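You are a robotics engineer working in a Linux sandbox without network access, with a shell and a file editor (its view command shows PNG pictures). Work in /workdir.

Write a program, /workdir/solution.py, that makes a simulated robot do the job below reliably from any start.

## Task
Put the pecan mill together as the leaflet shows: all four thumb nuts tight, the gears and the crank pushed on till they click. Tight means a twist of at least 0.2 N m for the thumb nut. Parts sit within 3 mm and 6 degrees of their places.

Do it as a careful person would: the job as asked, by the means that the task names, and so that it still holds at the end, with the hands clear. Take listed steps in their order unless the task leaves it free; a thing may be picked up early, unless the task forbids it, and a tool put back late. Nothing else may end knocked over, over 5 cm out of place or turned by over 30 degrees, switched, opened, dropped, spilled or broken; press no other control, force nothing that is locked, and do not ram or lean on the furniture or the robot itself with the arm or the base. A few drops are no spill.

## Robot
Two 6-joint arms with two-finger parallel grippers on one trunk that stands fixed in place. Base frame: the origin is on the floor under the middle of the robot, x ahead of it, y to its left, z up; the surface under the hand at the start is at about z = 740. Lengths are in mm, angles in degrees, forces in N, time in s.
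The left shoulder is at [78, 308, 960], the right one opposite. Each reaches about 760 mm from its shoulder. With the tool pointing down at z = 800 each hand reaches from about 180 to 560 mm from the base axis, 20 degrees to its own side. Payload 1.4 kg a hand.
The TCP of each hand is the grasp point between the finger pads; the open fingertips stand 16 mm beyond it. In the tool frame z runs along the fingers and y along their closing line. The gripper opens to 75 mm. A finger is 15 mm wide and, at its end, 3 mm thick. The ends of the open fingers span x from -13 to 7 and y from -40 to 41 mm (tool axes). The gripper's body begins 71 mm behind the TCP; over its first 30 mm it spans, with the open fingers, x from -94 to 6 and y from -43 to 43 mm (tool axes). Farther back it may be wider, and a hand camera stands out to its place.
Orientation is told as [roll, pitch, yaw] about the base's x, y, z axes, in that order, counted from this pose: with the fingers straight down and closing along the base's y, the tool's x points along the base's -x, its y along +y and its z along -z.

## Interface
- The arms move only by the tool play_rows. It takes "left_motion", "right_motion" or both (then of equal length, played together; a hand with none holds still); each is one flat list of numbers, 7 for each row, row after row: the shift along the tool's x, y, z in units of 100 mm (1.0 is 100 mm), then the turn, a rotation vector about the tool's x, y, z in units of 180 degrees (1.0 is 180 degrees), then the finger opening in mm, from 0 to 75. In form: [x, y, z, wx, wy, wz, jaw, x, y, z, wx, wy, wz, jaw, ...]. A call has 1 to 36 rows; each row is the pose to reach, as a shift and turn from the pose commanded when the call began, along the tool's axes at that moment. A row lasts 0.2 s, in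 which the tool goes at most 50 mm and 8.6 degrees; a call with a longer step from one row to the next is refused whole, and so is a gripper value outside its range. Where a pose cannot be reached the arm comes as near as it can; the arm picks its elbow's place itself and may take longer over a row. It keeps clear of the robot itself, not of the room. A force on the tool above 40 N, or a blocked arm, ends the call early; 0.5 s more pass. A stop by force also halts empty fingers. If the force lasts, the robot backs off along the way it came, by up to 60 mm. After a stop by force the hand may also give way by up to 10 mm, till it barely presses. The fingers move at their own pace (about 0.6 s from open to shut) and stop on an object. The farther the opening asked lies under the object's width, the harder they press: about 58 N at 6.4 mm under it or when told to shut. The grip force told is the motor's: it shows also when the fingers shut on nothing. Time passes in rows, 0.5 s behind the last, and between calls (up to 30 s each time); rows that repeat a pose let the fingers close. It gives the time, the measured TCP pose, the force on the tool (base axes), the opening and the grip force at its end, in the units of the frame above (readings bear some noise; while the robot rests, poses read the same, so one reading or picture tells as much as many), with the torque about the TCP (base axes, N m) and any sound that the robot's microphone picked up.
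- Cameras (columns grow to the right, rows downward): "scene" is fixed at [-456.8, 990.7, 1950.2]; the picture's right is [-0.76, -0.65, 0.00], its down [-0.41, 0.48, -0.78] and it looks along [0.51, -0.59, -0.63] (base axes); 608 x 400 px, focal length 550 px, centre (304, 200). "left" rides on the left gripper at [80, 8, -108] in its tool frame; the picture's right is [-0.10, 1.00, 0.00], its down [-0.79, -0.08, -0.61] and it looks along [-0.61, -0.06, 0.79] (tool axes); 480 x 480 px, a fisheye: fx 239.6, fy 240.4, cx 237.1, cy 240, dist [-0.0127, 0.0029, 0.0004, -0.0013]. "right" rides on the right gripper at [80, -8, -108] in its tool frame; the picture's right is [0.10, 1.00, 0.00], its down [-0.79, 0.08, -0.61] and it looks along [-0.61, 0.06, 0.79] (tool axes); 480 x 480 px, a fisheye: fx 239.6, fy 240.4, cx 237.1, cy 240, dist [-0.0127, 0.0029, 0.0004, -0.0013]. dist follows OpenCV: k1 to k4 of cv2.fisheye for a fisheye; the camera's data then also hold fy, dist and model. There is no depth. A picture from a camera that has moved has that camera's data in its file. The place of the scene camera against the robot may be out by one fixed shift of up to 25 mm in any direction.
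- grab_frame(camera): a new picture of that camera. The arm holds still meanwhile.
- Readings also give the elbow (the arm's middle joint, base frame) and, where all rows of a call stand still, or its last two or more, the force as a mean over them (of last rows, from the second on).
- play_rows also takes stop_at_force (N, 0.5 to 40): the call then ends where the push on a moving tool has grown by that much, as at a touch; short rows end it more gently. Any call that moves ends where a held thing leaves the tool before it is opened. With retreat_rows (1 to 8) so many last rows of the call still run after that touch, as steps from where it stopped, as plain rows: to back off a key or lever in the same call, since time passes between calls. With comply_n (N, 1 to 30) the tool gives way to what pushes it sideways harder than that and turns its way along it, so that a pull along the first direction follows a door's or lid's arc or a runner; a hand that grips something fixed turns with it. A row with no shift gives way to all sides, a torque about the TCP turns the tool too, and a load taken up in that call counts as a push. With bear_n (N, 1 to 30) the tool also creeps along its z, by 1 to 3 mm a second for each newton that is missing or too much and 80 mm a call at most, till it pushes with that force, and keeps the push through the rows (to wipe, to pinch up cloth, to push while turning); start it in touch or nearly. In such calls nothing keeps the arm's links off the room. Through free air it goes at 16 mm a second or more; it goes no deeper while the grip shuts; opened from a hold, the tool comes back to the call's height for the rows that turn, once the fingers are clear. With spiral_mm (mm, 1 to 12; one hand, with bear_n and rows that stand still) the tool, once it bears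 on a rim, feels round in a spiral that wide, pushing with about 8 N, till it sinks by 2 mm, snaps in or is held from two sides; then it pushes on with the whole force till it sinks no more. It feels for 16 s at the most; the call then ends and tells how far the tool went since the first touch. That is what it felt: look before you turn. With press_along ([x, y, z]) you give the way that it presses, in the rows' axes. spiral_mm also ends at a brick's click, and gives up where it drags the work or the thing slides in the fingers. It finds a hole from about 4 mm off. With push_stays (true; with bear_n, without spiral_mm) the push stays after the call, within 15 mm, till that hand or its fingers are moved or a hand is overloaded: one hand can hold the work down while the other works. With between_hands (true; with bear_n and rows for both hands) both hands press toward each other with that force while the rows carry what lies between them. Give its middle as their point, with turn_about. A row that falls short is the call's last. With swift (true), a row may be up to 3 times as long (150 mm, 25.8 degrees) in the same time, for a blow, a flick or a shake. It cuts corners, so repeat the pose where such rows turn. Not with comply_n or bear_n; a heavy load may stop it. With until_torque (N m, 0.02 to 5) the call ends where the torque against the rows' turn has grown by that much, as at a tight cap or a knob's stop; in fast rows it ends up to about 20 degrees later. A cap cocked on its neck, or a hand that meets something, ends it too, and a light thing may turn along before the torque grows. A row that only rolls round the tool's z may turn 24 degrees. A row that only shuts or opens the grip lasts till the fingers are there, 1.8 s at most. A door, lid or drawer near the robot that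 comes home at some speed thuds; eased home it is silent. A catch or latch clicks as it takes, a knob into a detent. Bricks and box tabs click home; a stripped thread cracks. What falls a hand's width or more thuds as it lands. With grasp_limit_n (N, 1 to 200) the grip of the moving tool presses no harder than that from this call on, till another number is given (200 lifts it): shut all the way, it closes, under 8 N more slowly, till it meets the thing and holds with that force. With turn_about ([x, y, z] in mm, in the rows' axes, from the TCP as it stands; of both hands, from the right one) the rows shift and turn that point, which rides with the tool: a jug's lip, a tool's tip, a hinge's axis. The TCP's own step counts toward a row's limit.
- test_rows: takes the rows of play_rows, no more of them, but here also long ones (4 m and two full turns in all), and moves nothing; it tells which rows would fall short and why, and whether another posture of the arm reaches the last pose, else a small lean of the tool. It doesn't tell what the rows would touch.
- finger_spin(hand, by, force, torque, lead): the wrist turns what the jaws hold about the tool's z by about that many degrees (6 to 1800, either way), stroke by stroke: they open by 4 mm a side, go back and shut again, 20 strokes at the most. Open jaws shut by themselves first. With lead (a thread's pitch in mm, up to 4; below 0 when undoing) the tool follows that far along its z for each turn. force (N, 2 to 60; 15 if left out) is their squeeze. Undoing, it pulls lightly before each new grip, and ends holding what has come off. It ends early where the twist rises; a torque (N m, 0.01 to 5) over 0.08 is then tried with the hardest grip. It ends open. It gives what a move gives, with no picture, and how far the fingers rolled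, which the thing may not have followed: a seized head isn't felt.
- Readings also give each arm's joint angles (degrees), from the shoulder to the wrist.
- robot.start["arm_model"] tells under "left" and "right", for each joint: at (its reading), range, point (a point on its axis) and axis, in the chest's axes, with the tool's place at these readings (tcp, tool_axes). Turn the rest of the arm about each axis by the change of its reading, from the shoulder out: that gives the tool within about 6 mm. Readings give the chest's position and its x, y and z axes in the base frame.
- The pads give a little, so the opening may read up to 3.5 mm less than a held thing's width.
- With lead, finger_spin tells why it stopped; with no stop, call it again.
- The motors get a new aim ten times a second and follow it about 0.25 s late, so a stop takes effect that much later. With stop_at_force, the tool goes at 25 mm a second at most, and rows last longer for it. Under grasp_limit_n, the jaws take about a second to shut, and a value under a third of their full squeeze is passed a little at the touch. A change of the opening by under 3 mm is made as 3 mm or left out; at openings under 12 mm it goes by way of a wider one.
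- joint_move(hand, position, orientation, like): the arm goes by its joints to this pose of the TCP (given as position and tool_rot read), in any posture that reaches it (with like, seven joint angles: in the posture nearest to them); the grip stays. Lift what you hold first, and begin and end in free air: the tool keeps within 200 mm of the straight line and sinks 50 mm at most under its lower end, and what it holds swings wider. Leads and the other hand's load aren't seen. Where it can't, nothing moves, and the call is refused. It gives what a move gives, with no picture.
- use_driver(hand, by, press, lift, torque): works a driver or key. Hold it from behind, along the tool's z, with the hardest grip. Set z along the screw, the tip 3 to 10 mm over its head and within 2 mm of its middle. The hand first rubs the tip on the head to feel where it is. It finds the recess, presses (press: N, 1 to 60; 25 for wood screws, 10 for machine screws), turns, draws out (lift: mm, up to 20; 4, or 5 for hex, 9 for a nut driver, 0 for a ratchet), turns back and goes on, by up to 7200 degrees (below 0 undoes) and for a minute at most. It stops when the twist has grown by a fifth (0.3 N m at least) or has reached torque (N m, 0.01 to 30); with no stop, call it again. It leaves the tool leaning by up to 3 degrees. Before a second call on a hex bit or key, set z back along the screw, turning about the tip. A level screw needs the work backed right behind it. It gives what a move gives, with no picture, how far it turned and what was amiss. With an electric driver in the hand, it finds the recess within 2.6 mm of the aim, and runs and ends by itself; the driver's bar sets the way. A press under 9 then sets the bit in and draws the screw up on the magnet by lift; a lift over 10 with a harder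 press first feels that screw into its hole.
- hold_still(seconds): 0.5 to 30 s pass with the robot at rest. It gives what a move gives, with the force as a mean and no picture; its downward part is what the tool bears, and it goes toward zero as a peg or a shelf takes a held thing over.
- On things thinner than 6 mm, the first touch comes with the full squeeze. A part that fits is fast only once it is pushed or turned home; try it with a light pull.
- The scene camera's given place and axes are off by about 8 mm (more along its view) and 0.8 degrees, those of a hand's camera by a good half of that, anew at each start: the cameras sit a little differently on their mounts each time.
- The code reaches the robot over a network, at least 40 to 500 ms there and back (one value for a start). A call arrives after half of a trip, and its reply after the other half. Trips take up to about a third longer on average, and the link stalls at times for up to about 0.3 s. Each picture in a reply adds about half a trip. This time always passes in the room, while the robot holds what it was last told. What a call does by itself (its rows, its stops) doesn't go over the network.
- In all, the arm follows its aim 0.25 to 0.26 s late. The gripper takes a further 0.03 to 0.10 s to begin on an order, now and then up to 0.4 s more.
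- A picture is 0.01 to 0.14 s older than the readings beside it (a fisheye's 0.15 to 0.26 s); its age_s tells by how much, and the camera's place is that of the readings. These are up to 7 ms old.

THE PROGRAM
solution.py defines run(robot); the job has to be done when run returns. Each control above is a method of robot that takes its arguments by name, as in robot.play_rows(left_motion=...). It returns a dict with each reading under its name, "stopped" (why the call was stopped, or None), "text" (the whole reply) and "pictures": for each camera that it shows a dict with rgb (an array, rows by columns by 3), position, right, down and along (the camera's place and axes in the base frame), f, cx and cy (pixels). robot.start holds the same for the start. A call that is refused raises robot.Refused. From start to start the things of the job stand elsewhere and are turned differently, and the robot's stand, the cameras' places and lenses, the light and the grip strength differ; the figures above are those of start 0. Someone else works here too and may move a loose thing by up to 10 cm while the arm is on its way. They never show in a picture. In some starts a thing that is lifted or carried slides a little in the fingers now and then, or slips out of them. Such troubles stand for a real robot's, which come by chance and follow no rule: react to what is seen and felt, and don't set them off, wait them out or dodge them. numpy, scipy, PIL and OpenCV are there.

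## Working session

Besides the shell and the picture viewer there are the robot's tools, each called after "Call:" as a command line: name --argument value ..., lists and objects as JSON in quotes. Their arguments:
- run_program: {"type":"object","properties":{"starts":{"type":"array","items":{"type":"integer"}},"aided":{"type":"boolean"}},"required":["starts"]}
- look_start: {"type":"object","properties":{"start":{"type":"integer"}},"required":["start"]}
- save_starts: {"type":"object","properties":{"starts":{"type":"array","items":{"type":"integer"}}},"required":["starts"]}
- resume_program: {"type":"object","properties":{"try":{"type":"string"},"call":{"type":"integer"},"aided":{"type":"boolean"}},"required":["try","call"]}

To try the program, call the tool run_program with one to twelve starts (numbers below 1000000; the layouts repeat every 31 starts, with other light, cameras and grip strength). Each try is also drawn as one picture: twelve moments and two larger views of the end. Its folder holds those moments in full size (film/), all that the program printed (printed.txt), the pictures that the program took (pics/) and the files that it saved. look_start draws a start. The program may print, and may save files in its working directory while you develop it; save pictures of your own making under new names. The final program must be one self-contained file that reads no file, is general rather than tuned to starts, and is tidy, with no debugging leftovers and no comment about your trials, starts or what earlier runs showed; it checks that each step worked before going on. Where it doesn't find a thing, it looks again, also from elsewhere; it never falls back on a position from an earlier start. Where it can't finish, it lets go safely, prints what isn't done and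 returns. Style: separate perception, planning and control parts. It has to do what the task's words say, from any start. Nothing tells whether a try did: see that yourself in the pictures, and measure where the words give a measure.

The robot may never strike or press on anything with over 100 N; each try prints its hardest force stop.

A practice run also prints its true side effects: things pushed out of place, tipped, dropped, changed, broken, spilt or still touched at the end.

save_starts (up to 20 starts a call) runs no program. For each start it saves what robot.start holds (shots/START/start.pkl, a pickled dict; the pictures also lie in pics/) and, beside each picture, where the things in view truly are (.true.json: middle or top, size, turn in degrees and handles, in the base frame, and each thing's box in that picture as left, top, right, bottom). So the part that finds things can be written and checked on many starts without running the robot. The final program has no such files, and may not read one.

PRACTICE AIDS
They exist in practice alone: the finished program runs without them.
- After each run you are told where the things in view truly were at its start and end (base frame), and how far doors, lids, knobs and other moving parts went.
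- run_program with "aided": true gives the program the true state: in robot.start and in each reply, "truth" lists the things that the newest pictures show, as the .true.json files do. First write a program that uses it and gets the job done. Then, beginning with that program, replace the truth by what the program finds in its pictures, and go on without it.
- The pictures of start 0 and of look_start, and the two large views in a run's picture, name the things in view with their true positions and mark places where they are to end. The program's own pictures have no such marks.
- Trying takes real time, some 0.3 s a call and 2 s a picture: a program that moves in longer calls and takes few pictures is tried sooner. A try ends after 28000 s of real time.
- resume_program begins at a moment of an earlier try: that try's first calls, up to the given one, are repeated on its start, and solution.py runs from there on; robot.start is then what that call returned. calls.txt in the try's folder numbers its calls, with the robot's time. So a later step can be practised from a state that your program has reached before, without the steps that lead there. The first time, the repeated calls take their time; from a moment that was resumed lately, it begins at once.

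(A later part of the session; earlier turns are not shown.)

```bash
cd /workdir; cat src/40_arms.py src/42_bench.py src/45_kit.py src/48_bench.py 2>/dev/null; ls src
```

```text
# ---------------------------------------------------------------- the arms: kinematics and calibration

SIDES = {"left": 1, "right": -1}
OPEN = 75.0
LIMITS = np.array([[-148, 173], [-88, 118], [2, 175], [-88, 88], [2, 178], [-118, 118]], float)
UPPER_ARM, FOREARM, FOREARM_BEND, WRIST, TOOL_OUT, TOOL_ASIDE = 264.0, 252.24, np.radians(13.76), 74.0, 166.0, 44.0


def arm_base(side):
    return np.array([60.0, 300.0 * side, 960.0])


def chain(side, joints):
    """For joint angles: the places of shoulder, elbow, wrist bend and wrist centre, and the tool's pose."""
    swing_, shoulder, elbow, bend, wave, roll = np.moveaxis(np.radians(joints), -1, 0)[..., None]
    out = np.cos(swing_) * X - side * np.sin(swing_) * Y

    def lean(angle):
        return out * np.sin(angle) + Z * np.cos(angle)

    pitch = shoulder + elbow + bend
    links = np.cumsum([arm_base(side) + 20 * out, UPPER_ARM * lean(shoulder),
                       FOREARM * lean(shoulder + elbow - FOREARM_BEND), WRIST * lean(pitch)], axis=0)
    z = lean(pitch) * np.sin(wave) - side * np.cross(Z, out) * np.cos(wave)
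    x = lean(pitch + np.pi / 2)
    x = x * np.cos(roll) - side * np.cross(z, x) * np.sin(roll)
    tool = np.zeros(x.shape[:-1] + (4, 4))
    tool[..., :3, :] = np.stack([x, np.cross(z, x), z, links[3] + TOOL_OUT * z + TOOL_ASIDE * x], axis=-1)
    tool[..., 3, 3] = 1
    return np.moveaxis(links, 0, -2), tool


def solve(side, tool):
    """Joint angles for tool poses; not a number where the arm is too short."""
    x, z = tool[..., :3, 0], tool[..., :3, 2]
    wrist = tool[..., :3, 3] - TOOL_OUT * z - TOOL_ASIDE * x - arm_base(side)
    out = unit(wrist * (1, 1, 0))
    pitch = np.arctan2(np.sum(z * out, -1), z[..., 2]) % (2 * np.pi)
    wave = np.arccos(np.clip(-side * np.sum(z * np.cross(Z, out), -1), -1, 1))
    u, v = np.sum(wrist * out, -1) - 20 - WRIST * np.sin(pitch), wrist[..., 2] - WRIST * np.cos(pitch)
    cosine = (u * u + v * v - UPPER_ARM ** 2 - FOREARM ** 2) / (2 * UPPER_ARM * FOREARM)
    fold = np.arccos(np.where(abs(cosine) <= 1, cosine, np.nan))
    shoulder = np.arctan2(u, v) - np.arctan2(FOREARM * np.sin(fold), UPPER_ARM + FOREARM * np.cos(fold))
    elbow = fold + FOREARM_BEND
    x0 = out * np.cos(pitch)[..., None] - Z * np.sin(pitch)[..., None]
    roll = np.arctan2(np.sum(np.cross(x0, x) * z, -1), np.sum(x0 * x, -1))
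    swing_ = np.arctan2(-side * out[..., 1], out[..., 0])
    return np.degrees(np.stack([swing_, shoulder, elbow, pitch - shoulder - elbow, wave, -side * roll], axis=-1))


def leeway(joints):
    """Degrees left to the nearest joint limit or to the stretched elbow."""
    room = np.minimum(joints - LIMITS[:, 0], LIMITS[:, 1] - joints)
    room[..., 2] = np.minimum(room[..., 2], (joints[..., 2] - 18) / 2)
    return np.nan_to_num(room.min(axis=-1), nan=-99.0)


def jacobian(side, joints):
    """Shift (m) and turn (rad) of the tool, in base axes, for each radian of each joint."""
    tools = chain(side, joints + np.vstack([np.zeros(6), 0.01 * np.eye(6)]))[1]
    turns = Rotation.from_matrix(tools[1:, :3, :3] @ tools[0, :3, :3].T).as_rotvec()
    return np.c_[(tools[1:, :3, 3] - tools[0, :3, 3]) / 1000, turns].T / np.radians(0.01)


class Arm:
    """Where a hand truly is for given readings. Its errors: joint offsets, two sags and a step of the tool."""

    EXPECTED = np.r_[0, -0.3, -1.6, 0, 0, 0, 0.25, 1.4, np.zeros(6)]
    DOUBT = np.r_[1.5, 1.5, 1.5, 2.5, 2.5, 2.5, 0.15, 0.5, 1.0, 0.7, 1.0, 0.2, 0.2, 0.3]

    def __init__(self, side, mount):
        self.side, self.errors = side, self.EXPECTED.copy()
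        self.told_mount = self.mount = mount

    @staticmethod
    def _offsets(joints, errors):
        angles = np.radians(np.cumsum(joints[..., 1:4], axis=-1))
        fore = np.sin(angles[..., 1] - FOREARM_BEND) + 0.5 * np.sin(angles[..., 2]) * np.sin(np.radians(joints[..., 4]))
        offsets = np.zeros(joints.shape) + errors[:6]
        offsets[..., 1] += errors[6] * (1.5 * np.sin(angles[..., 0]) + fore)
        offsets[..., 2] += errors[7] * fore
        return offsets

    def tool(self, joints, errors=None):
        errors = self.errors if errors is None else errors
        return chain(self.side, joints + self._offsets(joints, errors))[1] @ step_pose(errors[8:])

    def joints(self, tool):
        true = solve(self.side, tool @ inv(step_pose(self.errors[8:])))
        return true - self._offsets(true - self._offsets(true, self.errors), self.errors)


def camera_doubt(place, millimetres, degrees):
    """The doubt about a thing's place, in its own axes, that comes from a doubt about the camera's."""
    carry = adjoint(inv(place))
    return carry @ spread(*[millimetres] * 3, *[degrees] * 3) @ carry.T


def bench_doubt(place, sideways, upward, yaw, tilt=0.3):
    """The doubt, in its own axes, about the place of a thing that lies on the bench."""
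    carry = adjoint(pose(rotation=place[:3, :3].T))
    return carry @ spread(sideways, sideways, upward, tilt, tilt, yaw) @ carry.T


def fit_noise(fit):
    """The doubt that a fit leaves, in the thing's axes: a thing's size tells its distance only roughly."""
    ray = inv(fit.place)[:3, 3]
    noise = inv(fit.info + 1e-4 * np.eye(6)) + camera_doubt(fit.place, 0.7, 0.2)
    noise[:3, :3] += np.outer(ray, ray) * (0.012 if fit.count > 300 else 0.04) ** 2
    return noise


def merge(place, doubt, measures):
    """The likeliest place for a guess and for measured places, each with its doubt; outliers count less."""
    steps = np.array([pose_step(inv(place) @ seen) for seen, _ in measures])
    weights, step = inv(np.array([noise for _, noise in measures])), np.zeros(6)
    for slack in (1e4, 100, 20, 10):
        counted = weights / (1 + np.einsum("ni,nij,nj->n", steps - step, weights, steps - step) / slack)[:, None, None]
        step = np.linalg.solve(inv(doubt) + counted.sum(axis=0), np.einsum("nij,nj->i", counted, steps))
    return place @ step_pose(step)


class Landmark:
    """A thing at rest on the bench. Sightings may still shift it and turn it about the upright."""

    def __init__(self, place, height_doubt=0.3):
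        self.first, self.step, self.doubt = place, np.zeros(4), np.array([40, 40, height_doubt, 15])

    def moved(self, step):
        return pose(self.first[:3, 3] + step[:3], turn(Z, step[3]) @ self.first[:3, :3])

    @property
    def place(self):
        return self.moved(self.step)


Sighting = namedtuple("Sighting", "arm joints landmark place weight")


class Calibration:
    """Fits both arms' errors and the landmarks' places to all sightings so far."""

    def __init__(self, arms):
        self.arms, self.sightings = list(arms), []
        self.doubts = {arm: spread(*Arm.DOUBT) for arm in arms}

    def add(self, view, landmark, fit):
        self.sightings.append(Sighting(view.arm, view.joints, landmark, fit.place, inv(fit_noise(fit))))

    def forget(self, landmark):
        self.sightings = [s for s in self.sightings if s.landmark is not landmark]

    @staticmethod
    def _cameras(arm, joints):
        """A camera's poses for the arm's errors as they are, and with each of them a little greater."""
        trials = arm.errors + 0.01 * np.eye(len(arm.errors) + 1)[:, 1:]
        return np.array([arm.tool(joints, errors) for errors in trials]) @ arm.mount

    def solve(self, rounds=2):
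        marks = list(dict.fromkeys(s.landmark for s in self.sightings))
        size = len(Arm.DOUBT)
        firm = np.concatenate([Arm.DOUBT] * 2 + [mark.doubt for mark in marks]) ** -2.0
        for _ in range(rounds):
            drift = np.concatenate([arm.errors - Arm.EXPECTED for arm in self.arms] + [mark.step for mark in marks])
            normal, pull = np.diag(firm), -firm * drift
            places = np.array([[mark.moved(mark.step + d) for d in 0.01 * np.eye(5)[:, 1:]] for mark in marks])
            for k, arm in enumerate(self.arms):
                seen = [s for s in self.sightings if s.arm is arm]
                if not seen:
                    continue
                which = np.array([marks.index(s.landmark) for s in seen])
                cameras = self._cameras(arm, np.array([s.joints for s in seen])) @ np.array([s.place for s in seen])
                there = inv(places[which]).swapaxes(0, 1)
                misses = pose_step(np.concatenate([there[0] @ cameras, there[1:] @ cameras[0]]))
                rates = ((misses[0] - misses[1:]) / 0.01).swapaxes(0, 1)
                for s, index, miss, rate in zip(seen, which, misses[0], rates):
                    columns = np.r_[k * size:(k + 1) * size, 2 * size + 4 * index + np.arange(4)]
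                    weighed = rate @ s.weight / (1 + miss @ s.weight @ miss / 10)
                    normal[np.ix_(columns, columns)] += weighed @ rate.T
                    pull[columns] += weighed @ miss
            doubt = inv(normal)
            step = doubt @ pull
            for k, arm in enumerate(self.arms):
                own = slice(k * size, (k + 1) * size)
                arm.errors, self.doubts[arm] = arm.errors + step[own], doubt[own, own]
            for mark, change in zip(marks, step[2 * size:].reshape(-1, 4)):
                mark.step = mark.step + change

    def doubt(self, view, place):
        """The doubt, in its own axes, about where a thing at a known place shows in a picture."""
        seen = inv(self._cameras(view.arm, view.joints)) @ place
        rates = pose_step(inv(seen[0]) @ seen[1:]) / 0.01
        return rates.T @ self.doubts[view.arm] @ rates + camera_doubt(seen[0], 0.8, 0.3)
# ---------------------------------------------------------------- perception: the mill and the parts on the bench

def fit_mount(view):
    """Finds how a camera sits on its hand, from a picture of the open fingers."""
    told = inv(view.arm.told_mount)
    doubt = camera_doubt(told, 6, 0.35)
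    return max((fit_shape(view, view.fingers, told, doubt, (), (14, 10, 6, 3, 2, 2), shift(z=z) @ told) for z in (-10, 0, 10)),
               key=lambda fit: fit.score)


def redness(view):
    red, green, _ = np.moveaxis(np.float32(view.rgb), 2, 0)
    return np.clip(((red - green) / (red + green + 12) - 0.25) * 10, -1, 1) * view.open_sight


def bench_grid(pitch, z=TABLE, low=(100, -720), high=(900, 720)):
    return np.stack(np.meshgrid(np.arange(low[0], high[0], pitch), np.arange(low[1], high[1], pitch), z, indexing="ij"), -1)


def spot_mill(views):
    """The spot on the bench above which all pictures show the most red, and how surely they do."""
    grid = bench_grid(12, TABLE + np.array([30, 70, 110]))
    votes = sum(view.sample(view.project(apply(inv(view.camera), grid)), redness(view)) for view in views)
    votes = cv2.GaussianBlur(votes.mean(axis=2) / len(views), (0, 0), 3)
    best = np.unravel_index(votes.argmax(), votes.shape)
    return grid[best][0] * (1, 1, 0) + TABLE * Z, votes[best]


def upright(place, z=TABLE):
    return flat_pose(*place[:2, 3], yaw_of(place), z)


def outline_mill(views, spot):
    """The frame's place at which its outline covers the red of the pictures best, but for a half turn."""
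    evidence = [redness(view) for view in views]

    def judge(place):
        slid = [slide_onto(view, FRAME, inv(view.camera) @ place, red, 36) for view, red in zip(views, evidence)]
        moved = np.median([(view.camera @ seen)[:3, 3] for view, (seen, _) in zip(views, slid)], axis=0)
        return sum(cover for _, cover in slid), flat_pose(*moved[:2], yaw_of(place), TABLE)

    place = pose(spot)
    for turns in (range(0, 180, 15), (-8, -4, 0, 4, 8)):
        place = max((judge(place @ spin(Z, a)) for a in turns), key=lambda found: found[0])[1]
    return place


def fit_mill(view, place, doubt, screens=(), search=True):
    """Fits the frame in one picture, near a place on the bench."""
    guess, screens = inv(view.camera) @ place, [view.hand, *screens]
    best = fit_shape(view, FRAME, guess, doubt, screens, (6, 4, 3, 2))
    for roll in (0, -4, 4) if search else ():
        if best.score < 0.55:
            start = slide_onto(view, FRAME, pose(rotation=turn(guess[:3, 3], roll)) @ guess, redness(view), 40)[0]
            best = max(best, fit_shape(view, FRAME, guess, doubt, screens, (12, 8, 5, 3, 2, 2), start), key=lambda f: f.score)
    return best


def find_mill(views, spot, calibration):
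    """The frame as a landmark; its sightings calibrate the arms. None if the pictures do not show it."""
    rough, doubt = outline_mill(views, spot), spread(25, 25, 25, 5, 5, 6)
    trials = [[fit_mill(view, rough @ spin(Z, a), doubt) for view in views] for a in (0, 180)]
    fits = max(trials, key=lambda fits: sum(fit.score ** 2 for fit in fits))
    good = [(view, fit) for view, fit in zip(views, fits) if fit.score > 0.4]
    if len(good) < 3:
        return None
    mill = Landmark(upright(good[0][0].camera @ good[0][1].place))
    for view, fit in good:
        calibration.add(view, mill, fit)
    calibration.solve(5)
    return mill
# ---------------------------------------------------------------- planning: how parts are held and where they go

Grip = namedtuple("Grip", "tool width cost")
Rest = namedtuple("Rest", "place period")  # a part's place over a spot of the bench, and the turn that leaves it alike
SPINS = np.array([spin(Z, a) for a in range(0, 360, 15)])
FINGER_PADS = ((-3, 0, 0), (-1, 0, 8))


def carried(poses, balls):
    """The balls at each of the poses."""
    centres = balls[:, :3] @ poses[..., :3, :3].swapaxes(-1, -2) + poses[..., None, :3, 3]
    return np.concatenate([centres, np.broadcast_to(balls[:, 3:], centres.shape[:-1] + (1,))], axis=-1)


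def pinches(spot, closing, width, pads=FINGER_PADS, cost=0.0, either_way=False):
    """Grips with the pads on a spot of a part, closing along an axis, the fingers coming from all round it."""
    y = unit(closing)
    x = unit(np.cross(y, Z if abs(y[2]) < 0.9 else X))
    base = pose(spot, np.c_[x, y, np.cross(x, y)])
    return [Grip(base @ spin(Z, flip) @ spin(Y, angle) @ shift(*np.negative(pad)), width, cost + pad[2] / 16)
            for flip in ((0, 180) if either_way else (0,)) for angle in range(0, 360, 10) for pad in pads]


class Kind:
    """A kind of part: its shape, the turns that leave it alike, the ways that it can lie, and the grips that it allows."""

    def __init__(self, name, pieces, turns, rests, grips, pass_mark, weight, pitch=2.0, lift=0.3, skew_limit=12, margin=0.3):
        self.name, self.shape, self.turns, self.rests = name, Shape(pieces, pitch), np.array(turns), rests
        self.pass_mark, self.weight, self.lift, self.skew_limit = pass_mark, weight, lift, skew_limit
        skin = Shape(pieces, 7.0).outline(1e4 * unit((1, 2, 3)))[0]
        self.balls = np.c_[skin, np.full(len(skin), 1.5)]
        self.grips = [grip for grip in grips if self._clears(grip, margin)]
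        lying = carried(rests[0].place @ np.array([g.tool for g in self.grips]), hand_balls(40))
        self.handy = (lying[..., 2] - lying[..., 3]).min(axis=1) > 1.5  # the grips that the bench top leaves room for

    def _clears(self, grip, margin):
        """True if the open fingers come to a grip without touching the part."""
        ways = (carried(grip.tool @ shift(z=-back), hand_balls(grip.width + 6)) for back in (0, 7, 14, 21, 28, 36))
        return all(np.min(self.shape.depth(balls[:, :3]) - balls[:, 3]) > margin for balls in ways)


@lru_cache(maxsize=None)
def hand_balls(jaw):
    """Balls (x, y, z, radius; tool axes) that fill the fingers, the gripper's body and its camera."""
    balls = []
    sections = np.array(FINGER[::-1])
    for z in (14, 11, 7, 3, -1, -5, -10, -15, -21, -28, -36, -46, -58):
        back, front, thick = [np.interp(z, sections[:, 0], sections[:, k]) for k in (1, 2, 3)]
        for x in np.linspace(back + thick / 2, front - thick / 2, 5):
            balls += [(x, side * (jaw + thick) / 2, z, thick / 2) for side in SIGNS]
    balls += [(x, y, -82, 17) for x in (-82, -56, -30, -5) for y in (-32, -11, 11, 32)]
    balls += [(-44, 0, z, 38) for z in (-110, -135, -166)] + [(x, 0, -110, 13) for x in (5, 20, 35, 50, 65)]
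    return np.array(balls + [(80, y, -108, 22) for y in (-8, 8)])


def bearing_kind(paint, height, notched_on_top):
    grips = [g for x, cost in ((0, 0), (-8, 0.3), (8, 0.3), (-32, 2), (32, 2))
             for g in pinches((x, 0, height - 7), Y, 10, ((-3, 0, 8),), cost)]
    grips += [g for x in (-32, 32) for g in pinches((x, 0, height / 2), Z, height, ((0, 0, 12),), 2, True)]
    rests = [Rest(shift(), 180), Rest(shift(y=height / 2, z=5) @ LEVEL, 360)]
    return Kind(f"{paint} bearing", bearing_pieces(paint, height, notched_on_top), SPINS[::12], rests, grips, 0.76, 0.2,
                lift=3, skew_limit=48)


def roller_kind(name, paint, crank_end):
    ends = [Grip(pose((dx, 0, 24), np.diag([-1, 1, -1])) @ spin(Z, flip), 65, 0) for flip in (0, 180) for dx in (-3, 0, 3)]
    return Kind(name, roller_pieces(paint, crank_end), [spin(Y, a) for a in range(0, 360, 6)],
                [Rest(shift(z=z), 360) for z in (29, 18)], ends + pinches((0, 0, 0), X, 36, ((-3, 0, 2),), 1), 0.63, 3.0, lift=4)


def hopper_kind():
    wall = pinches((0, -35.5, 48), (0, 0.984, 0.179), 3.2, ((-3, 0, 2),), either_way=True)
    grips = wall + [g._replace(tool=spin(Z, 90) @ g.tool) for g in wall]
    return Kind("hopper", hopper_pieces(), SPINS[::12], [Rest(shift(), 180)], grips, 0.7, 3.4, pitch=3)


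def box_kind():
    grips = [g for i in SIGNS for g in pinches((i * 33.9, -22, 34), X, 3.2, ((-3, 0, 3),), either_way=True)]
    grips += [g for i in SIGNS for g in pinches((i * 17, -39.4, 35), Y, 3.2, ((-3, 0, 3),), 0.5, either_way=True)]
    return Kind("catch box", box_pieces(), SPINS[:1], [Rest(shift(), 360)], grips, 0.64, 0.8, pitch=3, margin=2.5)


def pushed_box_kind():
    """The catch box with, for grips, the poses in which open fingers touch its front on both sides of the knob, or shut ones the knob."""
    both = [(g, -41, 47) for a in (-25, 0, 25) for g in pinches((0, 0, 18), turn(Y, a) @ X, 36, ((0, 0, 15),), abs(a) / 80, True)]
    shut = [(g, -58.3, 31) for a in range(0, 180, 30) for g in pinches((0, 0, 19), turn(Y, a) @ X, -4, ((0, 0, 15),), 1.2, True)]
    shut += [(g._replace(tool=spin(X, a) @ g.tool), -58.3, 31) for a in (20, 30)
             for g in pinches((0, 0, 19), Y, -4, ((0, 0, 15),), 1.2, True) if g.tool[2, 2] < -0.7]
    pushes = []
    for grip, front, height in both + shut:
        if grip.tool[1, 2] > 0.3 and grip.tool[2, 2] < 0:
            balls = carried(grip.tool, hand_balls(grip.width + 6))
            reach = (balls[:, 1] + balls[:, 3])[balls[:, 2] < height].max()
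            pushes.append(Grip(shift(y=front - 0.5 - reach) @ grip.tool, grip.width, grip.cost - 15 / 16))
    return Kind("catch box", box_pieces(), SPINS[:1], [Rest(shift(), 360)], pushes, 0.64, 0.0, pitch=3)


def head_on(grip):
    """True for a grip on a hub that can push hard along the hub's axis."""
    return grip.tool[2, 2] < -0.86 and np.hypot(*grip.tool[:2, 3]) < 12


def gear_kind(paint, weight):
    grips = [g for g in pinches((0, 0, 16), Y, 20, ((-1, 0, 9), (0, 0, 11), (0, 0, 13))) if head_on(g)]
    return Kind(f"{paint} gear", gear_pieces(paint), SPINS, [Rest(shift(), 0)], grips, 0.72, weight)


def crank_kind():
    rests = [Rest(shift(y=30, z=10.6) @ spin(Y, 90 * i) @ shift(z=-20), 360) for i in SIGNS] + [Rest(shift(y=30), 360)]
    grips = pinches((0, -59, 32), Y, 20, ((-3, 0, 6), (-3, 0, 9)), 1, either_way=True)
    grips += [g for a in (0, 45, 90, 135) for g in pinches((0, 0, 12), turn(Z, a) @ Y, 21, ((0, 0, 10),), either_way=True)]
    return Kind("crank", crank_pieces(), SPINS[:1], rests, grips, 0.76, 0.8)


def frame_kind():
    webs = [g for i in SIGNS for y in (-20, -10, 0, 10, 20) for z in (112, 124, 137)
            for g in pinches((47 * i, y, z), X, 6, ((-3, 0, 0),), (abs(y) + z - 112) / 40, True)]
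    walls = [g for x, y in STUDS for z in (115, 135) for g in pinches((x, y, z), Y, 18, ((-3, 0, 0),), 1.5, True)]
    return Kind("mill frame", frame_pieces(), SPINS[:1], [Rest(shift(), 360)], webs + walls, 0.5, 25.0, pitch=4)


def knobbed_kind(name, pieces, height, width):
    grips = [g for a in (0, 30, 60) for g in pinches((0, 0, height), turn(Z, a) @ Y, width)]
    return Kind(name, pieces, SPINS[::6], [Rest(shift(), 90)], grips, 0.76, 0.3)


MILL, BOX, HOPPER, CRANK = frame_kind(), box_kind(), hopper_kind(), crank_kind()
WHITE, BLUE = bearing_kind("white", 25, True), bearing_kind("blue", 34.5, False)
BLACK_ROLLER, SILVER_ROLLER = roller_kind("black roller", "black", False), roller_kind("silver roller", "silver", True)
ROLLERS = BLACK_ROLLER, SILVER_ROLLER
BLACK_GEAR, BRASS_GEAR = gear_kind("black", 0.3), gear_kind("brass", 1.0)
GUARD, LID = knobbed_kind("finger guard", guard_pieces(), 37, 13.6), knobbed_kind("hopper lid", lid_pieces(), 31, 24)
NUT = Kind("thumb nut", nut_pieces(), SPINS, [Rest(shift(), 0)], pinches((0, 0, 11), Y, 26, ((0, 0, 7), (0, 0, 10))), 0.97, 0.1)
KIT = {BLUE: 2, BRASS_GEAR: 1, BLACK_GEAR: 1, HOPPER: 1, LID: 1, BLACK_ROLLER: 1, SILVER_ROLLER: 1, CRANK: 1, GUARD: 1, NUT: 4,
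       BOX: 1, WHITE: 2}  # those that are easiest to tell come first


class Seat:
    """A part's place in the mill's axes, the way that it comes from (up to where it is free), how far short of its
    place it stops before it is screwed or pressed home, the grips that serve, and by how much it must come from above."""

    def __init__(self, kind, place, lead, short=0.0, serves=lambda grip: True, rise=0.0):
        self.kind, self.place, self.out, self.lead = kind, place, unit(lead), np.linalg.norm(lead) - short
        self.hover = (self.lead + 12) * self.out + rise * Z  # where the hand takes aim
        self.serves, self.serving = serves, np.array([serves(grip) for grip in kind.grips])
        self.play = {BOX: 8.0, WHITE: 7.0, BLUE: 7.0, HOPPER: 6.0, NUT: 4.5}.get(kind, 3.5)  # nothing can stop it so little short
        self.twist = 9.0 if kind in (BLACK_GEAR, BRASS_GEAR) else 1.5  # degrees, to and fro, where it catches
        self.stops = shift(*short * self.out) @ place @ (SPINS if kind is CRANK else kind.turns)


BOX_START = Seat(BOX, shift(0, -66, 7.5), -52 * Y, rise=16)
BOX_SEAT = Seat(BOX, shift(0, -22.3, 8), -47 * Y)
BOX_PUSH = Seat(pushed_box_kind(), BOX_SEAT.place, -52 * Y)
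WHITE_SEATS = [Seat(WHITE, shift(0, y, SILL), 68 * Z) for y in (SLOT_Y, -SLOT_Y)]
ROLLER_SEATS = [Seat(kind, shift(x, 0, AXLE_Z), 45 * Z) for kind, x in zip(ROLLERS, (-AXLE_X, AXLE_X))]
BLUE_SEATS = [Seat(BLUE, shift(0, y, AXLE_Z), 43 * Z) for y in (SLOT_Y, -SLOT_Y)]
HOPPER_SEAT = Seat(HOPPER, shift(z=TOP), 28 * Z)
NUT_SEATS = [Seat(NUT, shift(x, y, TOP + PLATE + 1), 24 * Z, 7) for x, y in STUDS]
PRESS_SEATS = [Seat(BLACK_GEAR, shift(-AXLE_X, -55, AXLE_Z) @ LEVEL, -26 * Y, 3),
               Seat(BRASS_GEAR, shift(AXLE_X, -55, AXLE_Z) @ LEVEL, -43 * Y, 3),
               Seat(CRANK, shift(AXLE_X, -75, AXLE_Z) @ LEVEL, -24 * Y, 3, head_on)]
GUARD_SEAT = Seat(GUARD, shift(z=157), 61 * Z)
LID_SEAT = Seat(LID, shift(z=202), 20 * Z)
LEAFLET = [BOX_SEAT, *WHITE_SEATS, *ROLLER_SEATS, *BLUE_SEATS, HOPPER_SEAT, *NUT_SEATS, *PRESS_SEATS, GUARD_SEAT, LID_SEAT]
# ---------------------------------------------------------------- planning: what is known of the bench

CELLS = bench_grid(CELL)[:, :, 0, :2]


def cell_of(points):
    index = np.round((points[..., :2] - CELLS[0, 0]) / CELL).astype(int)
    return tuple(np.clip(index[..., k], 0, CELLS.shape[k] - 1) for k in (0, 1))


def footprint(*things):
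    """The cells within the convex outline of shapes at their places."""
    rows, columns = cell_of(np.vstack([apply(place, shape.corners) for shape, place in things]))
    return cv2.fillConvexPoly(np.zeros(CELLS.shape[:2], np.uint8), cv2.convexHull(np.int32(np.c_[columns, rows])), 1) > 0


def opened(cells, size):
    return cv2.morphologyEx(np.uint8(cells), cv2.MORPH_OPEN, np.ones((size, size))) > 0


class Clutter:
    """Whatever else stands on the bench, as an obstacle. Wide things are taken to rise away from the robot."""

    def __init__(self, covered):
        height = np.float32(opened(covered, 9))[::2, ::2]
        for row in range(1, len(height)):
            height[row] *= min(1, row) * np.minimum(height[row - 1] + 4 * CELL, 270)
        levels = np.arange(1, 330, 2 * CELL)
        self.distance = np.float16(2 * CELL * distance_transform_edt(height[..., None] < levels) - CELL)
        self.corners = np.array([[*CELLS[0, 0], TABLE], [*CELLS[-1, -1], TABLE + 270]])

    def depth(self, points):
        rows, columns = cell_of(points)
        levels = np.clip(np.round((points[:, 2] - TABLE) / (2 * CELL)).astype(int), 0, self.distance.shape[2] - 1)
        return self.distance[rows // 2, columns // 2, levels]


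class Part:
    def __init__(self, kind, place):
        self.kind, self.place = kind, place
        self.missed = []  # tool poses at which the fingers have failed to take it


class Bench:
    """The mill's place, the places of its seated parts in its axes, the loose parts, and what else takes up room."""

    def __init__(self, mill):
        self.mill, self.seated, self.turned, self.loose, self.cradles, self.fixed = mill, {}, {}, [], [], []
        self.covered, self.top, self.clutter = np.zeros(CELLS.shape[:2], bool), np.zeros(CELLS.shape[:2], bool), []

    def add(self, kind, place):
        self.loose.append(Part(kind, place))
        if kind in ROLLERS and place[2, 3] > TABLE + 23.5:
            self.cradles.append((CRADLE, flat_pose(*place[:2, 3], heading(place[:3, 1]) - 90, place[2, 3])))

    def lacking(self, *held):
        """How many parts of each kind are not accounted for."""
        known = [thing.kind for thing in [*self.loose, *self.seated, *held]]
        return {kind: count - known.count(kind) for kind, count in KIT.items() if count > known.count(kind)}

    def things(self, *without):
        """Shapes with their places, but for some loose parts or seats."""
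        return ([(FRAME, self.mill)] + self.cradles
                + [(seat.kind.shape, self.mill @ place) for seat, place in self.seated.items() if seat not in without]
                + [(part.kind.shape, part.place) for part in self.loose if part not in without])

    def obstacles(self, *without):
        return [(ROBOT, np.eye(4))] + self.things(*without)

    def chart(self, bare):
        """Takes note of the cells that do not look bare. Between and behind the known things there surely is bench."""
        things = self.things()
        self.top |= footprint(*things, *[(shape, shift(150, 100 * i) @ place) for shape, place in things for i in SIGNS])
        self.covered = opened(~bare, 2)
        self.clutter = [(Clutter(self.covered & ~footprint(*things)), np.eye(4))]

    def room(self, without=(), kept_free=False):
        """For each cell the distance to the nearest thing; the bench is taken to end just beyond its sure part."""
        taken = self.covered | kept_free | (distance_transform_edt(~self.top) > 12 / CELL)
        for thing in self.things(*without):
            taken |= footprint(thing)
        return CELL * distance_transform_edt(~taken)
00_head.py
10_geometry.py
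20_shapes.py
25_parts.py
30_vision.py
40_arms.py
42_bench.py
43_finder.py
44_sights.py
45_kit.py
48_bench.py
50_planning.py
52_transfer.py
54_millplan.py
60_control.py
62_shop.py
64_handling.py
66_fitting.py
70_job.py
```

```bash
cd /workdir; cat src/50_planning.py src/52_transfer.py
```

```text
# ---------------------------------------------------------------- planning: clearances, grips and routes

ROBOT = Shape([Piece(p.corners) for p in [box((-90, 171), (-455, 455), (810, 910)), box((-80, 85), (-90, 90), (890, 1700))]
               + [barrel(80, (890, 1040), arm_base(side)[:2]) for side in SIGNS]])  # with the distance that it keeps from itself


class Balls:
    """Balls as an obstacle."""

    def __init__(self, balls):
        self.balls = balls
        self.corners = np.vstack([balls[:, :3] - balls[:, 3:], balls[:, :3] + balls[:, 3:]])

    def depth(self, points):
        return (cdist(points, self.balls[:, :3]) - self.balls[:, 3]).min(axis=1)


def arm_balls(side, joints):
    """Balls along the forearm and the wrist."""
    shares = np.array([[0, 1, 0, 0], [0, 0.75, 0.25, 0], [0, 0.5, 0.5, 0], [0, 0.25, 0.75, 0], [0, 0, 1, 0], [0, 0, 0.5, 0.5]])
    centres = shares @ chain(side, joints)[0]
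    return np.concatenate([centres, np.full(centres.shape[:-1] + (1,), 52.0)], axis=-1)


def clearance(balls, obstacles, enough=30.0, floor=TABLE):
    """For each set of balls its least distance from the bench top and the obstacles (shapes with their places)."""
    least = np.minimum(enough, (balls[..., 2] - balls[..., 3]).min(axis=-1) - floor)
    low, high = (balls[..., :3] - balls[..., 3:]).min(axis=1) - enough, (balls[..., :3] + balls[..., 3:]).max(axis=1) + enough
    for shape, place in obstacles:
        corners = apply(place, shape.corners)
        sets = np.flatnonzero((least > -3) & np.all((low < corners.max(0)) & (high > corners.min(0)), axis=1))
        if len(sets):
            local, radii = apply(inv(place), balls[sets, :, :3]), balls[sets, :, 3]
            room = np.maximum(shape.corners.min(0) - local, local - shape.corners.max(0)).max(axis=-1) - radii
            near = room < least[sets, None]
            room[near] = np.maximum(room[near], shape.depth(local[near]) - radii[near])
            least[sets] = np.minimum(least[sets], room.min(axis=-1))
    return least


def strain(arm, ways, jaw, obstacles, least=1.0):
    """How awkward each way (a row of tool poses) is for an arm: infinite where it cannot be gone."""
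    joints = arm.joints(ways)
    room = leeway(joints).min(axis=-1) - np.where(np.ptp(joints, axis=-2).max(axis=-1) > 70, 99, 0)
    free = np.where(room > 1.5 + least, 30.0, -99.0)
    for k in range(ways.shape[1]):
        left = np.flatnonzero(free > least)
        for some in np.array_split(left, len(left) // 200 + 1) if len(left) else ():
            balls = np.concatenate([carried(ways[some, k], hand_balls(jaw)), arm_balls(arm.side, joints[some, k])], axis=1)
            free[some] = np.minimum(free[some], clearance(balls, obstacles))
    return np.where(free > least, 8 / np.maximum(room, 1) + 4 / np.maximum(free - least + 1.5, 1), np.inf)


def shifted(tools, steps):
    """Each tool pose moved by each of the steps (base axes)."""
    return np.array([shift(*step) for step in steps]) @ tools[:, None]


def backed(tools, distances):
    """Each tool pose drawn back along its fingers by each of the distances."""
    return tools[:, None] @ np.array([shift(z=-d) for d in distances])


def route(arm, start, goal, balls, obstacles, chance):
    """Joint waypoints from start to goal that keep a hand's balls clear, or None; and the distance that they keep."""
    def room(joints):
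        tools = arm.tool(joints)
        return clearance(np.concatenate([carried(tools, balls), arm_balls(arm.side, joints)], axis=1), obstacles)

    def passable(way, wanted):
        steps = np.vstack([np.linspace(a, b, int(abs(b - a).max() / 2) + 2) for a, b in zip(way, way[1:])])
        needs = np.min([end + 1.5 * abs(steps - joints).max(axis=1) - 2 for end, joints in zip(ends, (start, goal))], axis=0)
        return np.all(room(steps) >= np.minimum(needs, wanted))

    def exits(end, wanted):
        tool = arm.tool(end)
        steps = [70 * Z, 150 * Z, 220 * Z, -70 * tool[:3, 2], 150 * Z - 70 * unit((tool[:3, 3] - arm_base(arm.side)) * (1, 1, 0))]
        legs = [[end - lift * np.eye(6)[1]] for lift in (8, 18, 32)]
        legs += [arm.joints(shifted(tool[None], [step / 2, step])[0]) for step in steps]
        return [[end]] + [[end, *leg] for leg in legs
                          if leeway(np.array(leg)).min() > min(2, leeway(end)) and passable([end, *leg], wanted)]

    def detour(leg):
        joints = leg[-1] + chance.normal((0, -10, 0, 0, 0, 0), 14)
        return leg + [np.clip(joints, LIMITS[:, 0] + 3, LIMITS[:, 1] - 3)] * int(leeway(joints) > -10)

    ends = room(np.array([start, goal]))
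    for wanted in (25, 12, 4):
        if passable([start, goal], wanted):
            return [goal], wanted
        outs, ins = exits(start, wanted), exits(goal, wanted)
        pairs = [(out, in_) for out in outs for in_ in ins]
        pairs += [[detour(leg) for leg in pairs[k]] for k in chance.integers(len(pairs), size=80)]
        ways = [out + in_[::-1] for out, in_ in pairs]
        for way in sorted(ways, key=lambda way: np.linalg.norm(np.diff(way, axis=0), axis=1).sum()):
            if passable(way, wanted):
                return way[1:], wanted
    return None, 0


SURVEY = np.array([[-28, 11, 99, 71, 90, -28], [-21, 40, 57, 71, 89, 59], [14, 38, 60, 67, 91, -76],
                   [42, 32, 68, 68, 91, -28], [26, 39, 58, 68, 89, 66], [21, 7, 103, 70, 90, 21]], float)
PARK = np.array([-45, 0, 105, 70, 90, -15], float)
OVERHEAD = 955.0


def lookouts(arm, target, distances, lowest=OVERHEAD):
    """Joint positions at which a hand's camera sees a spot clear of the fingers."""
    sight = np.array([-0.31, 0, 0.95])
    tools = np.array([pose(target, turn(Z, yaw) @ turn(Y, 180 + pitch) @ turn(X, roll)) @ shift(*-far * sight - arm.mount[:3, 3])
                      for yaw in range(0, 360, 20) for pitch in (-50, -35, -20, -5, 10) for roll in (-30, -15, 0, 15, 30)
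                      for far in distances])
    joints = arm.joints(tools)
    balls = np.concatenate([carried(tools, hand_balls(75)), arm_balls(arm.side, joints)], axis=1)
    return joints[(leeway(joints) > 6) & ((balls[..., 2] - balls[..., 3]).min(axis=1) > lowest - 18)]


def spread_out(choices, taken, count):
    """So many of the choices, each as unlike the taken ones as can be."""
    taken = list(taken)
    for _ in range(count if len(choices) else 0):
        taken.append(choices[np.linalg.norm(choices[:, None] - np.array(taken), axis=2).min(axis=1).argmax()])
        yield taken[-1]
# ---------------------------------------------------------------- planning: taking parts to their seats

Pick = namedtuple("Pick", "cost arm grip part place jaw")  # place: the part's, turned as the grip wants it
Put = namedtuple("Put", "cost hold place taker")  # taker: the other hand's pick, or None if the part is laid down
NO_PUT = Put(np.inf, None, None, None)
PICK_SLACK, SEAT_SLACK = 14, 5  # by how much the fingers open beyond a part's width


def grip_strains(arm, grips, places, ways, slack, obstacles, wanted=True, least=1.0):
    """For each grip on a part and each place of the part, the strain of the way that goes with them."""
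    strains = np.full((len(grips), len(places)), np.inf)
    tools, widths, _ = map(np.array, zip(*grips))
    for width in set(widths):
        some = np.flatnonzero((widths == width) & wanted)
        poses = (places @ tools[some, None]).reshape(-1, 4, 4)
        found = np.full(len(poses), np.inf)
        reached = np.flatnonzero(leeway(arm.joints(poses)) > 0) if len(some) else []
        if len(reached):
            found[reached] = strain(arm, ways(poses[reached]), min(OPEN, width + slack), obstacles, least)
        strains[some] = found.reshape(len(some), len(places))
    return strains


def bench_strains(arm, grips, places, obstacles, wanted=True, least=1.0, slack=PICK_SLACK):
    def ways(tools):
        return np.concatenate([backed(tools, (0, 15, 35, 55)), shifted(tools, [40 * Z])], axis=1)

    return grip_strains(arm, grips, places, ways, slack, obstacles, wanted, least)


def seat_strains(arm, grips, seat, mill, obstacles, wanted=True, least=1.0):
    steps = np.vstack([np.outer((0, 0.15, 0.3, 0.65), seat.lead * seat.out), seat.hover]) @ mill[:3, :3].T

    def ways(tools):
        return np.concatenate([shifted(tools, steps), backed(tools, (20, 50))], axis=1)

    return grip_strains(arm, grips, mill @ seat.stops, ways, SEAT_SLACK, obstacles, wanted, least)


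def grip_costs(kind):
    return np.array([grip.cost for grip in kind.grips])


def seat_costs(arms, seat, mill, obstacles):
    """For each arm and each grip, what it takes to bring a part into its seat."""
    return np.array([seat_strains(arm, seat.kind.grips, seat, mill, obstacles, seat.serving).min(axis=1)
                     for arm in arms]) + grip_costs(seat.kind)


def picks(arms, part, obstacles, onward=None):
    """The ways to pick a part up, the best first, given what each arm's grips cost from there on."""
    kind, found = part.kind, []
    places = part.place @ kind.turns
    tools = places @ np.array([grip.tool for grip in kind.grips])[:, None]
    shunned = sum(4 * (np.add(*gap(tool, tools)) < 22) for tool in part.missed)
    for arm, costs in zip(arms, [grip_costs(kind)] * len(arms) if onward is None else onward):
        strains = bench_strains(arm, kind.grips, places, obstacles, np.isfinite(costs)) + costs[:, None] + shunned
        found += [Pick(row.min(), arm, grip, part, places[row.argmin()], min(OPEN, grip.width + PICK_SLACK))
                  for grip, row in zip(kind.grips, strains) if row.min() < np.inf]
    return sorted(found, key=lambda pick: pick.cost)


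def skewed_picks(arms, part, obstacles):
    """Picks for a part that no hand can meet squarely: the fingers come askew and turn it as they shut."""
    kind, found = part.kind, []
    around = obstacles + [(kind.shape, part.place)]
    for angle in range(12, kind.skew_limit + 1, 12):
        skews = np.array([shift(z=8) @ spin(axis, angle) @ shift(z=-8) for axis in circle(1, 0, 12)[:-1, [0, 2, 1]]])
        for grip in kind.grips:
            places = (part.place @ kind.turns[:, None] @ grip.tool @ skews @ inv(grip.tool)).reshape(-1, 4, 4)
            for arm in arms:
                row = bench_strains(arm, [grip], places, around, slack=PICK_SLACK + 0.6 * angle)[0] + grip.cost + angle / 8
                if row.min() < np.inf:
                    found.append(Pick(row.min(), arm, grip, part, places[row.argmin()], min(OPEN, grip.width + PICK_SLACK + 0.6 * angle)))
        if len(found) > 3:
            break
    return sorted(found, key=lambda pick: pick.cost)


def any_picks(arms, part, obstacles):
    return some_of(picks(arms, part, obstacles) or skewed_picks(arms, part, obstacles))


def some_of(holds, count=24):
    """The best holds and an even choice of the others."""
    return holds[:count // 3] + holds[count // 3::len(holds) // (count - count // 3) + 1]


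def resting_places(kind, room, near):
    """Free places for a part to lie in, spot by spot, from a point outward."""
    rests = [rest for rest in kind.rests if apply(rest.place, kind.shape.corners)[:, 2].min() < 10]
    turned = np.array([spin(Z, yaw) @ rest.place for rest in rests for yaw in np.arange(0, max(rest.period, 1), 20)])
    outlines = carried(turned, kind.balls[::3])[..., :2]
    spots, rooms = CELLS[::3, ::3].reshape(-1, 2), room[::3, ::3].ravel()
    order = np.argsort(np.linalg.norm(spots - near, axis=1) - 2 * np.minimum(rooms, kind.shape.radius + 35))
    spots = spots[order[rooms[order] > 20]]
    while len(spots):
        spot, free = spots[0], room[cell_of(outlines + spots[0])].min(axis=1) > 16
        spots = spots[np.linalg.norm(spots - spot, axis=1) > 45 * free.any()]
        if free.any():
            yield shift(*spot, TABLE) @ turned[free]


def plan_rest(arms, kind, holds, onward, room, near, obstacles, detour=np.inf, least=1.0):
    """The best of some holds and a place to lay the part down in, from where it can be taken on.

    If it cannot, that costs a detour.
    """
    best = NO_PUT
    for count, places in enumerate(resting_places(kind, room, near)):
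        alike = (places[:, None] @ kind.turns).reshape(-1, 4, 4)
        there = np.full((len(holds), len(alike)), np.inf)
        for arm in arms:
            own = [k for k, hold in enumerate(holds) if hold.arm is arm]
            if own:
                there[own] = bench_strains(arm, [holds[k].grip for k in own], alike, obstacles, least=least)
        there += np.array([hold.cost for hold in holds])[:, None]
        reached = np.isfinite(there).any(axis=0).reshape(len(places), -1).any(axis=1).repeat(len(kind.turns))
        if reached.any():
            on = np.min([(bench_strains(arm, kind.grips, alike[reached], obstacles, np.isfinite(costs)) + costs[:, None]).min(axis=0)
                         for arm, costs in zip(arms, onward)], axis=0).reshape(-1, len(kind.turns)).min(axis=1)
            costs = there[:, reached] + np.minimum(on, detour).repeat(len(kind.turns))
            k, place = np.unravel_index(costs.argmin(), costs.shape)
            if costs[k, place] < best.cost:
                best = Put(costs[k, place], holds[k], alike[reached][place], None)
        if best.cost < 4 + count or count > 24:
            break
    return best


def offering_poses(arm):
    """Poses of a hand that holds a part out to the other one, above the mill."""
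    tools = np.array([pose((x, y * arm.side, 1070), turn(Z, -yaw * arm.side) @ turn(Y, pitch) @ turn(Z, roll))
                      for x in (360, 440) for y in (-40, 40) for yaw in (0, 30, 60, 90)
                      for pitch in (70, 95, 120, 145) for roll in range(0, 360, 20)])
    return tools[leeway(arm.joints(tools)) > 8]


def plan_meeting(arms, kind, hold, onward, obstacles):
    """A place in the air where the other hand can take a held part with a grip that takes it on."""
    giver, taker = arms if hold.arm is arms[0] else arms[::-1]
    costs = onward[arms.index(taker)]
    ways = [(costs[k], kind.grips[k], turn_) for k in some_of([k for k in np.argsort(costs) if costs[k] < np.inf])
            for turn_ in kind.turns[::len(kind.turns) // 12 or 1]]
    giving = np.vstack(carried(backed(hold.grip.tool[None], (0, 25, 50))[0], hand_balls(min(OPEN, hold.grip.width + 8))))
    offers, options = offering_poses(giver), []
    for cost, grip, turn_ in ways:
        jaw = min(OPEN, grip.width + PICK_SLACK)
        room = clearance(carried(backed((turn_ @ grip.tool)[None], (0, 25, 55))[0], hand_balls(jaw)), [(Balls(giving), np.eye(4))],
                         floor=-np.inf).min()
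        if room > 5:
            places = offers @ inv(hold.grip.tool) @ turn_
            free = leeway(taker.joints(backed(places @ grip.tool, (0, 55)))).min(axis=1)
            options += [(cost + 12 / room + 20 / free[k], offers[k], grip, places[k], jaw) for k in np.argsort(-free)[:4] if free[k] > 6]
    for cost, offer, grip, place, jaw in sorted(options, key=lambda option: option[0])[:40]:
        body = Balls(np.vstack([carried(offer, hand_balls(OPEN))[-30:], arm_balls(giver.side, giver.joints(offer))]))
        strains = (strain(giver, backed(offer[None], (0, 50)), OPEN, obstacles, 10)
                   + strain(taker, backed((place @ grip.tool)[None], (0, 25, 55)), jaw, obstacles + [(body, np.eye(4))], 10))
        if strains[0] < np.inf:
            place_ = offer @ inv(hold.grip.tool)
            return Put(hold.cost + cost + strains[0], hold, place_, Pick(cost, taker, grip, Part(kind, place_), place, jaw))
    return NO_PUT


def plan_relay(arms, kind, hold, onward, obstacles):
    """A first hand-over after which a second one gives the part back with a grip that takes it on."""
    other = arms[hold.arm is arms[0]]
    between = np.full(np.shape(onward), np.inf)
    for k in some_of(list(np.argsort(grip_costs(kind))), 9):
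        between[arms.index(other), k] = plan_meeting(arms, kind, Pick(0, other, kind.grips[k], hold.part, None, 0), onward, obstacles).cost
    return plan_meeting(arms, kind, hold, between, obstacles)


def plan_regrasp(arms, bench, holds, onward, obstacles, least=1.0):
    """How to come from one of some holds to a grip that takes a part on: by way of the bench, or from hand to hand."""
    part = holds[0].part
    kind, near = part.kind, (part.place[:2, 3] + (380, 0)) / 2
    lane = kind is not BOX and BOX_SEAT not in bench.seated and footprint((LANE, bench.mill))
    room, best = bench.room([part], lane), NO_PUT
    if kind not in ROLLERS:
        best = plan_rest(arms, kind, holds, onward, room, near, obstacles, least=least)
    for plan, count, enough in ((plan_meeting, 9, 9), (plan_relay, 3, 99)):
        for hold in some_of(holds, count):
            if best.cost > enough:
                best = min(best, plan(arms, kind, hold, onward, obstacles), key=lambda put: put.cost)
    return best if best.hold else plan_rest(arms, kind, holds, onward, room, near, obstacles, 50, least)


def plan_fetch(arms, bench, seat):
    """The pick that starts a part on its way to a seat, straight if that can be; None if there is none."""
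    parts = [part for part in bench.loose if part.kind is seat.kind]
    onward = seat_costs(arms, seat, bench.mill, bench.obstacles(*parts))
    for clutter in (bench.clutter, []) if onward.min() < np.inf else ():
        straight = [pick for part in parts for pick in picks(arms, part, bench.obstacles(part) + clutter, onward)[:1]]
        if straight:
            return min(straight, key=lambda pick: pick.cost)
        for part in parts:
            holds = any_picks(arms, part, bench.obstacles(part) + clutter)
            put = plan_regrasp(arms, bench, holds, onward, bench.obstacles(part) + clutter) if holds else NO_PUT
            if put.hold:
                return put.hold
    return None


def find_blocker(arms, bench, seat):
    """A loose part without which the next one could be picked up and seated."""
    parts = [part for part in bench.loose if part.kind is seat.kind]
    spots = [part.place for part in parts] + [bench.mill @ shift(*seat.out * seat.lead) @ seat.place]
    for other in sorted(bench.loose, key=lambda other: min(gap(other.place, spot)[0] for spot in spots))[:len(parts) + 5]:
        if (seat_costs(arms, seat, bench.mill, bench.obstacles(other, *parts)).min() < np.inf
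                and any(any_picks(arms, part, bench.obstacles(other, part)) for part in parts if part is not other)):
            return other
    return None


def best_stop(hold, seat, bench):
    """The place in its seat, in the mill's axes, that a part is brought to the most easily as it is held; or None."""
    if not seat.serves(hold.meant) or gap(hold.meant.tool, hold.grip.tool)[1] > 15 and seat in PRESS_SEATS:
        return None
    strains = seat_strains(hold.arm, [hold.grip], seat, bench.mill, bench.obstacles(), least=-1.0)[0]
    hanging = 1 - seat.stops[:, 2, 1] if seat.kind is CRANK else 0
    return seat.stops[np.argmin(strains + hanging)] if strains.min() < np.inf else None


Sweep = namedtuple("Sweep", "rating arm tools entry")  # the hand comes down from above one of the poses
SWEEP_STEP, SWEEP_JAW, SWEEP_HOVER = 7.5, 34, 30


def plan_sweep(arms, seat, mill, obstacles):
    """The hand and its poses, in the mill's axes, for the best clockwise stroke on a nut that has come down."""
    best = Sweep(-np.inf, None, None, 0)
    turns = np.array([spin(Z, -angle) for angle in np.arange(0, 450, SWEEP_STEP)])
    for grip in [g for g in pinches((0, 0, 11), Y, 26, ((0, 0, 8.5),)) if g.tool[2, 2] < -0.7]:
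        tools = seat.place @ turns @ grip.tool
        for arm in arms:
            strains, entries = [strain(arm, shifted(mill @ tools, np.outer(heights, Z)), SWEEP_JAW, obstacles, least)
                                for heights, least in (((0, 8), 2.0), ((18, SWEEP_HOVER), 0.0))]
            smooth, run = abs(np.diff(arm.joints(mill @ tools), axis=0, prepend=0)).max(axis=1) < 4 * SWEEP_STEP, 0
            for k in range(len(tools)):
                run = (run * smooth[k] + 1) * np.isfinite(strains[k])
                length = min(run, 12)
                first = k + 1 - (run + length) // 2
                chosen = slice(first, first + length)
                if length > 3 and entries[chosen].min() < np.inf:
                    rating = np.log(length - 2) - 0.9 * np.arccos(-grip.tool[2, 2]) - 0.1 * strains[chosen].mean()
                    if rating > best.rating:
                        best = Sweep(rating, arm, tools[chosen], entries[chosen].argmin())
    return best
```

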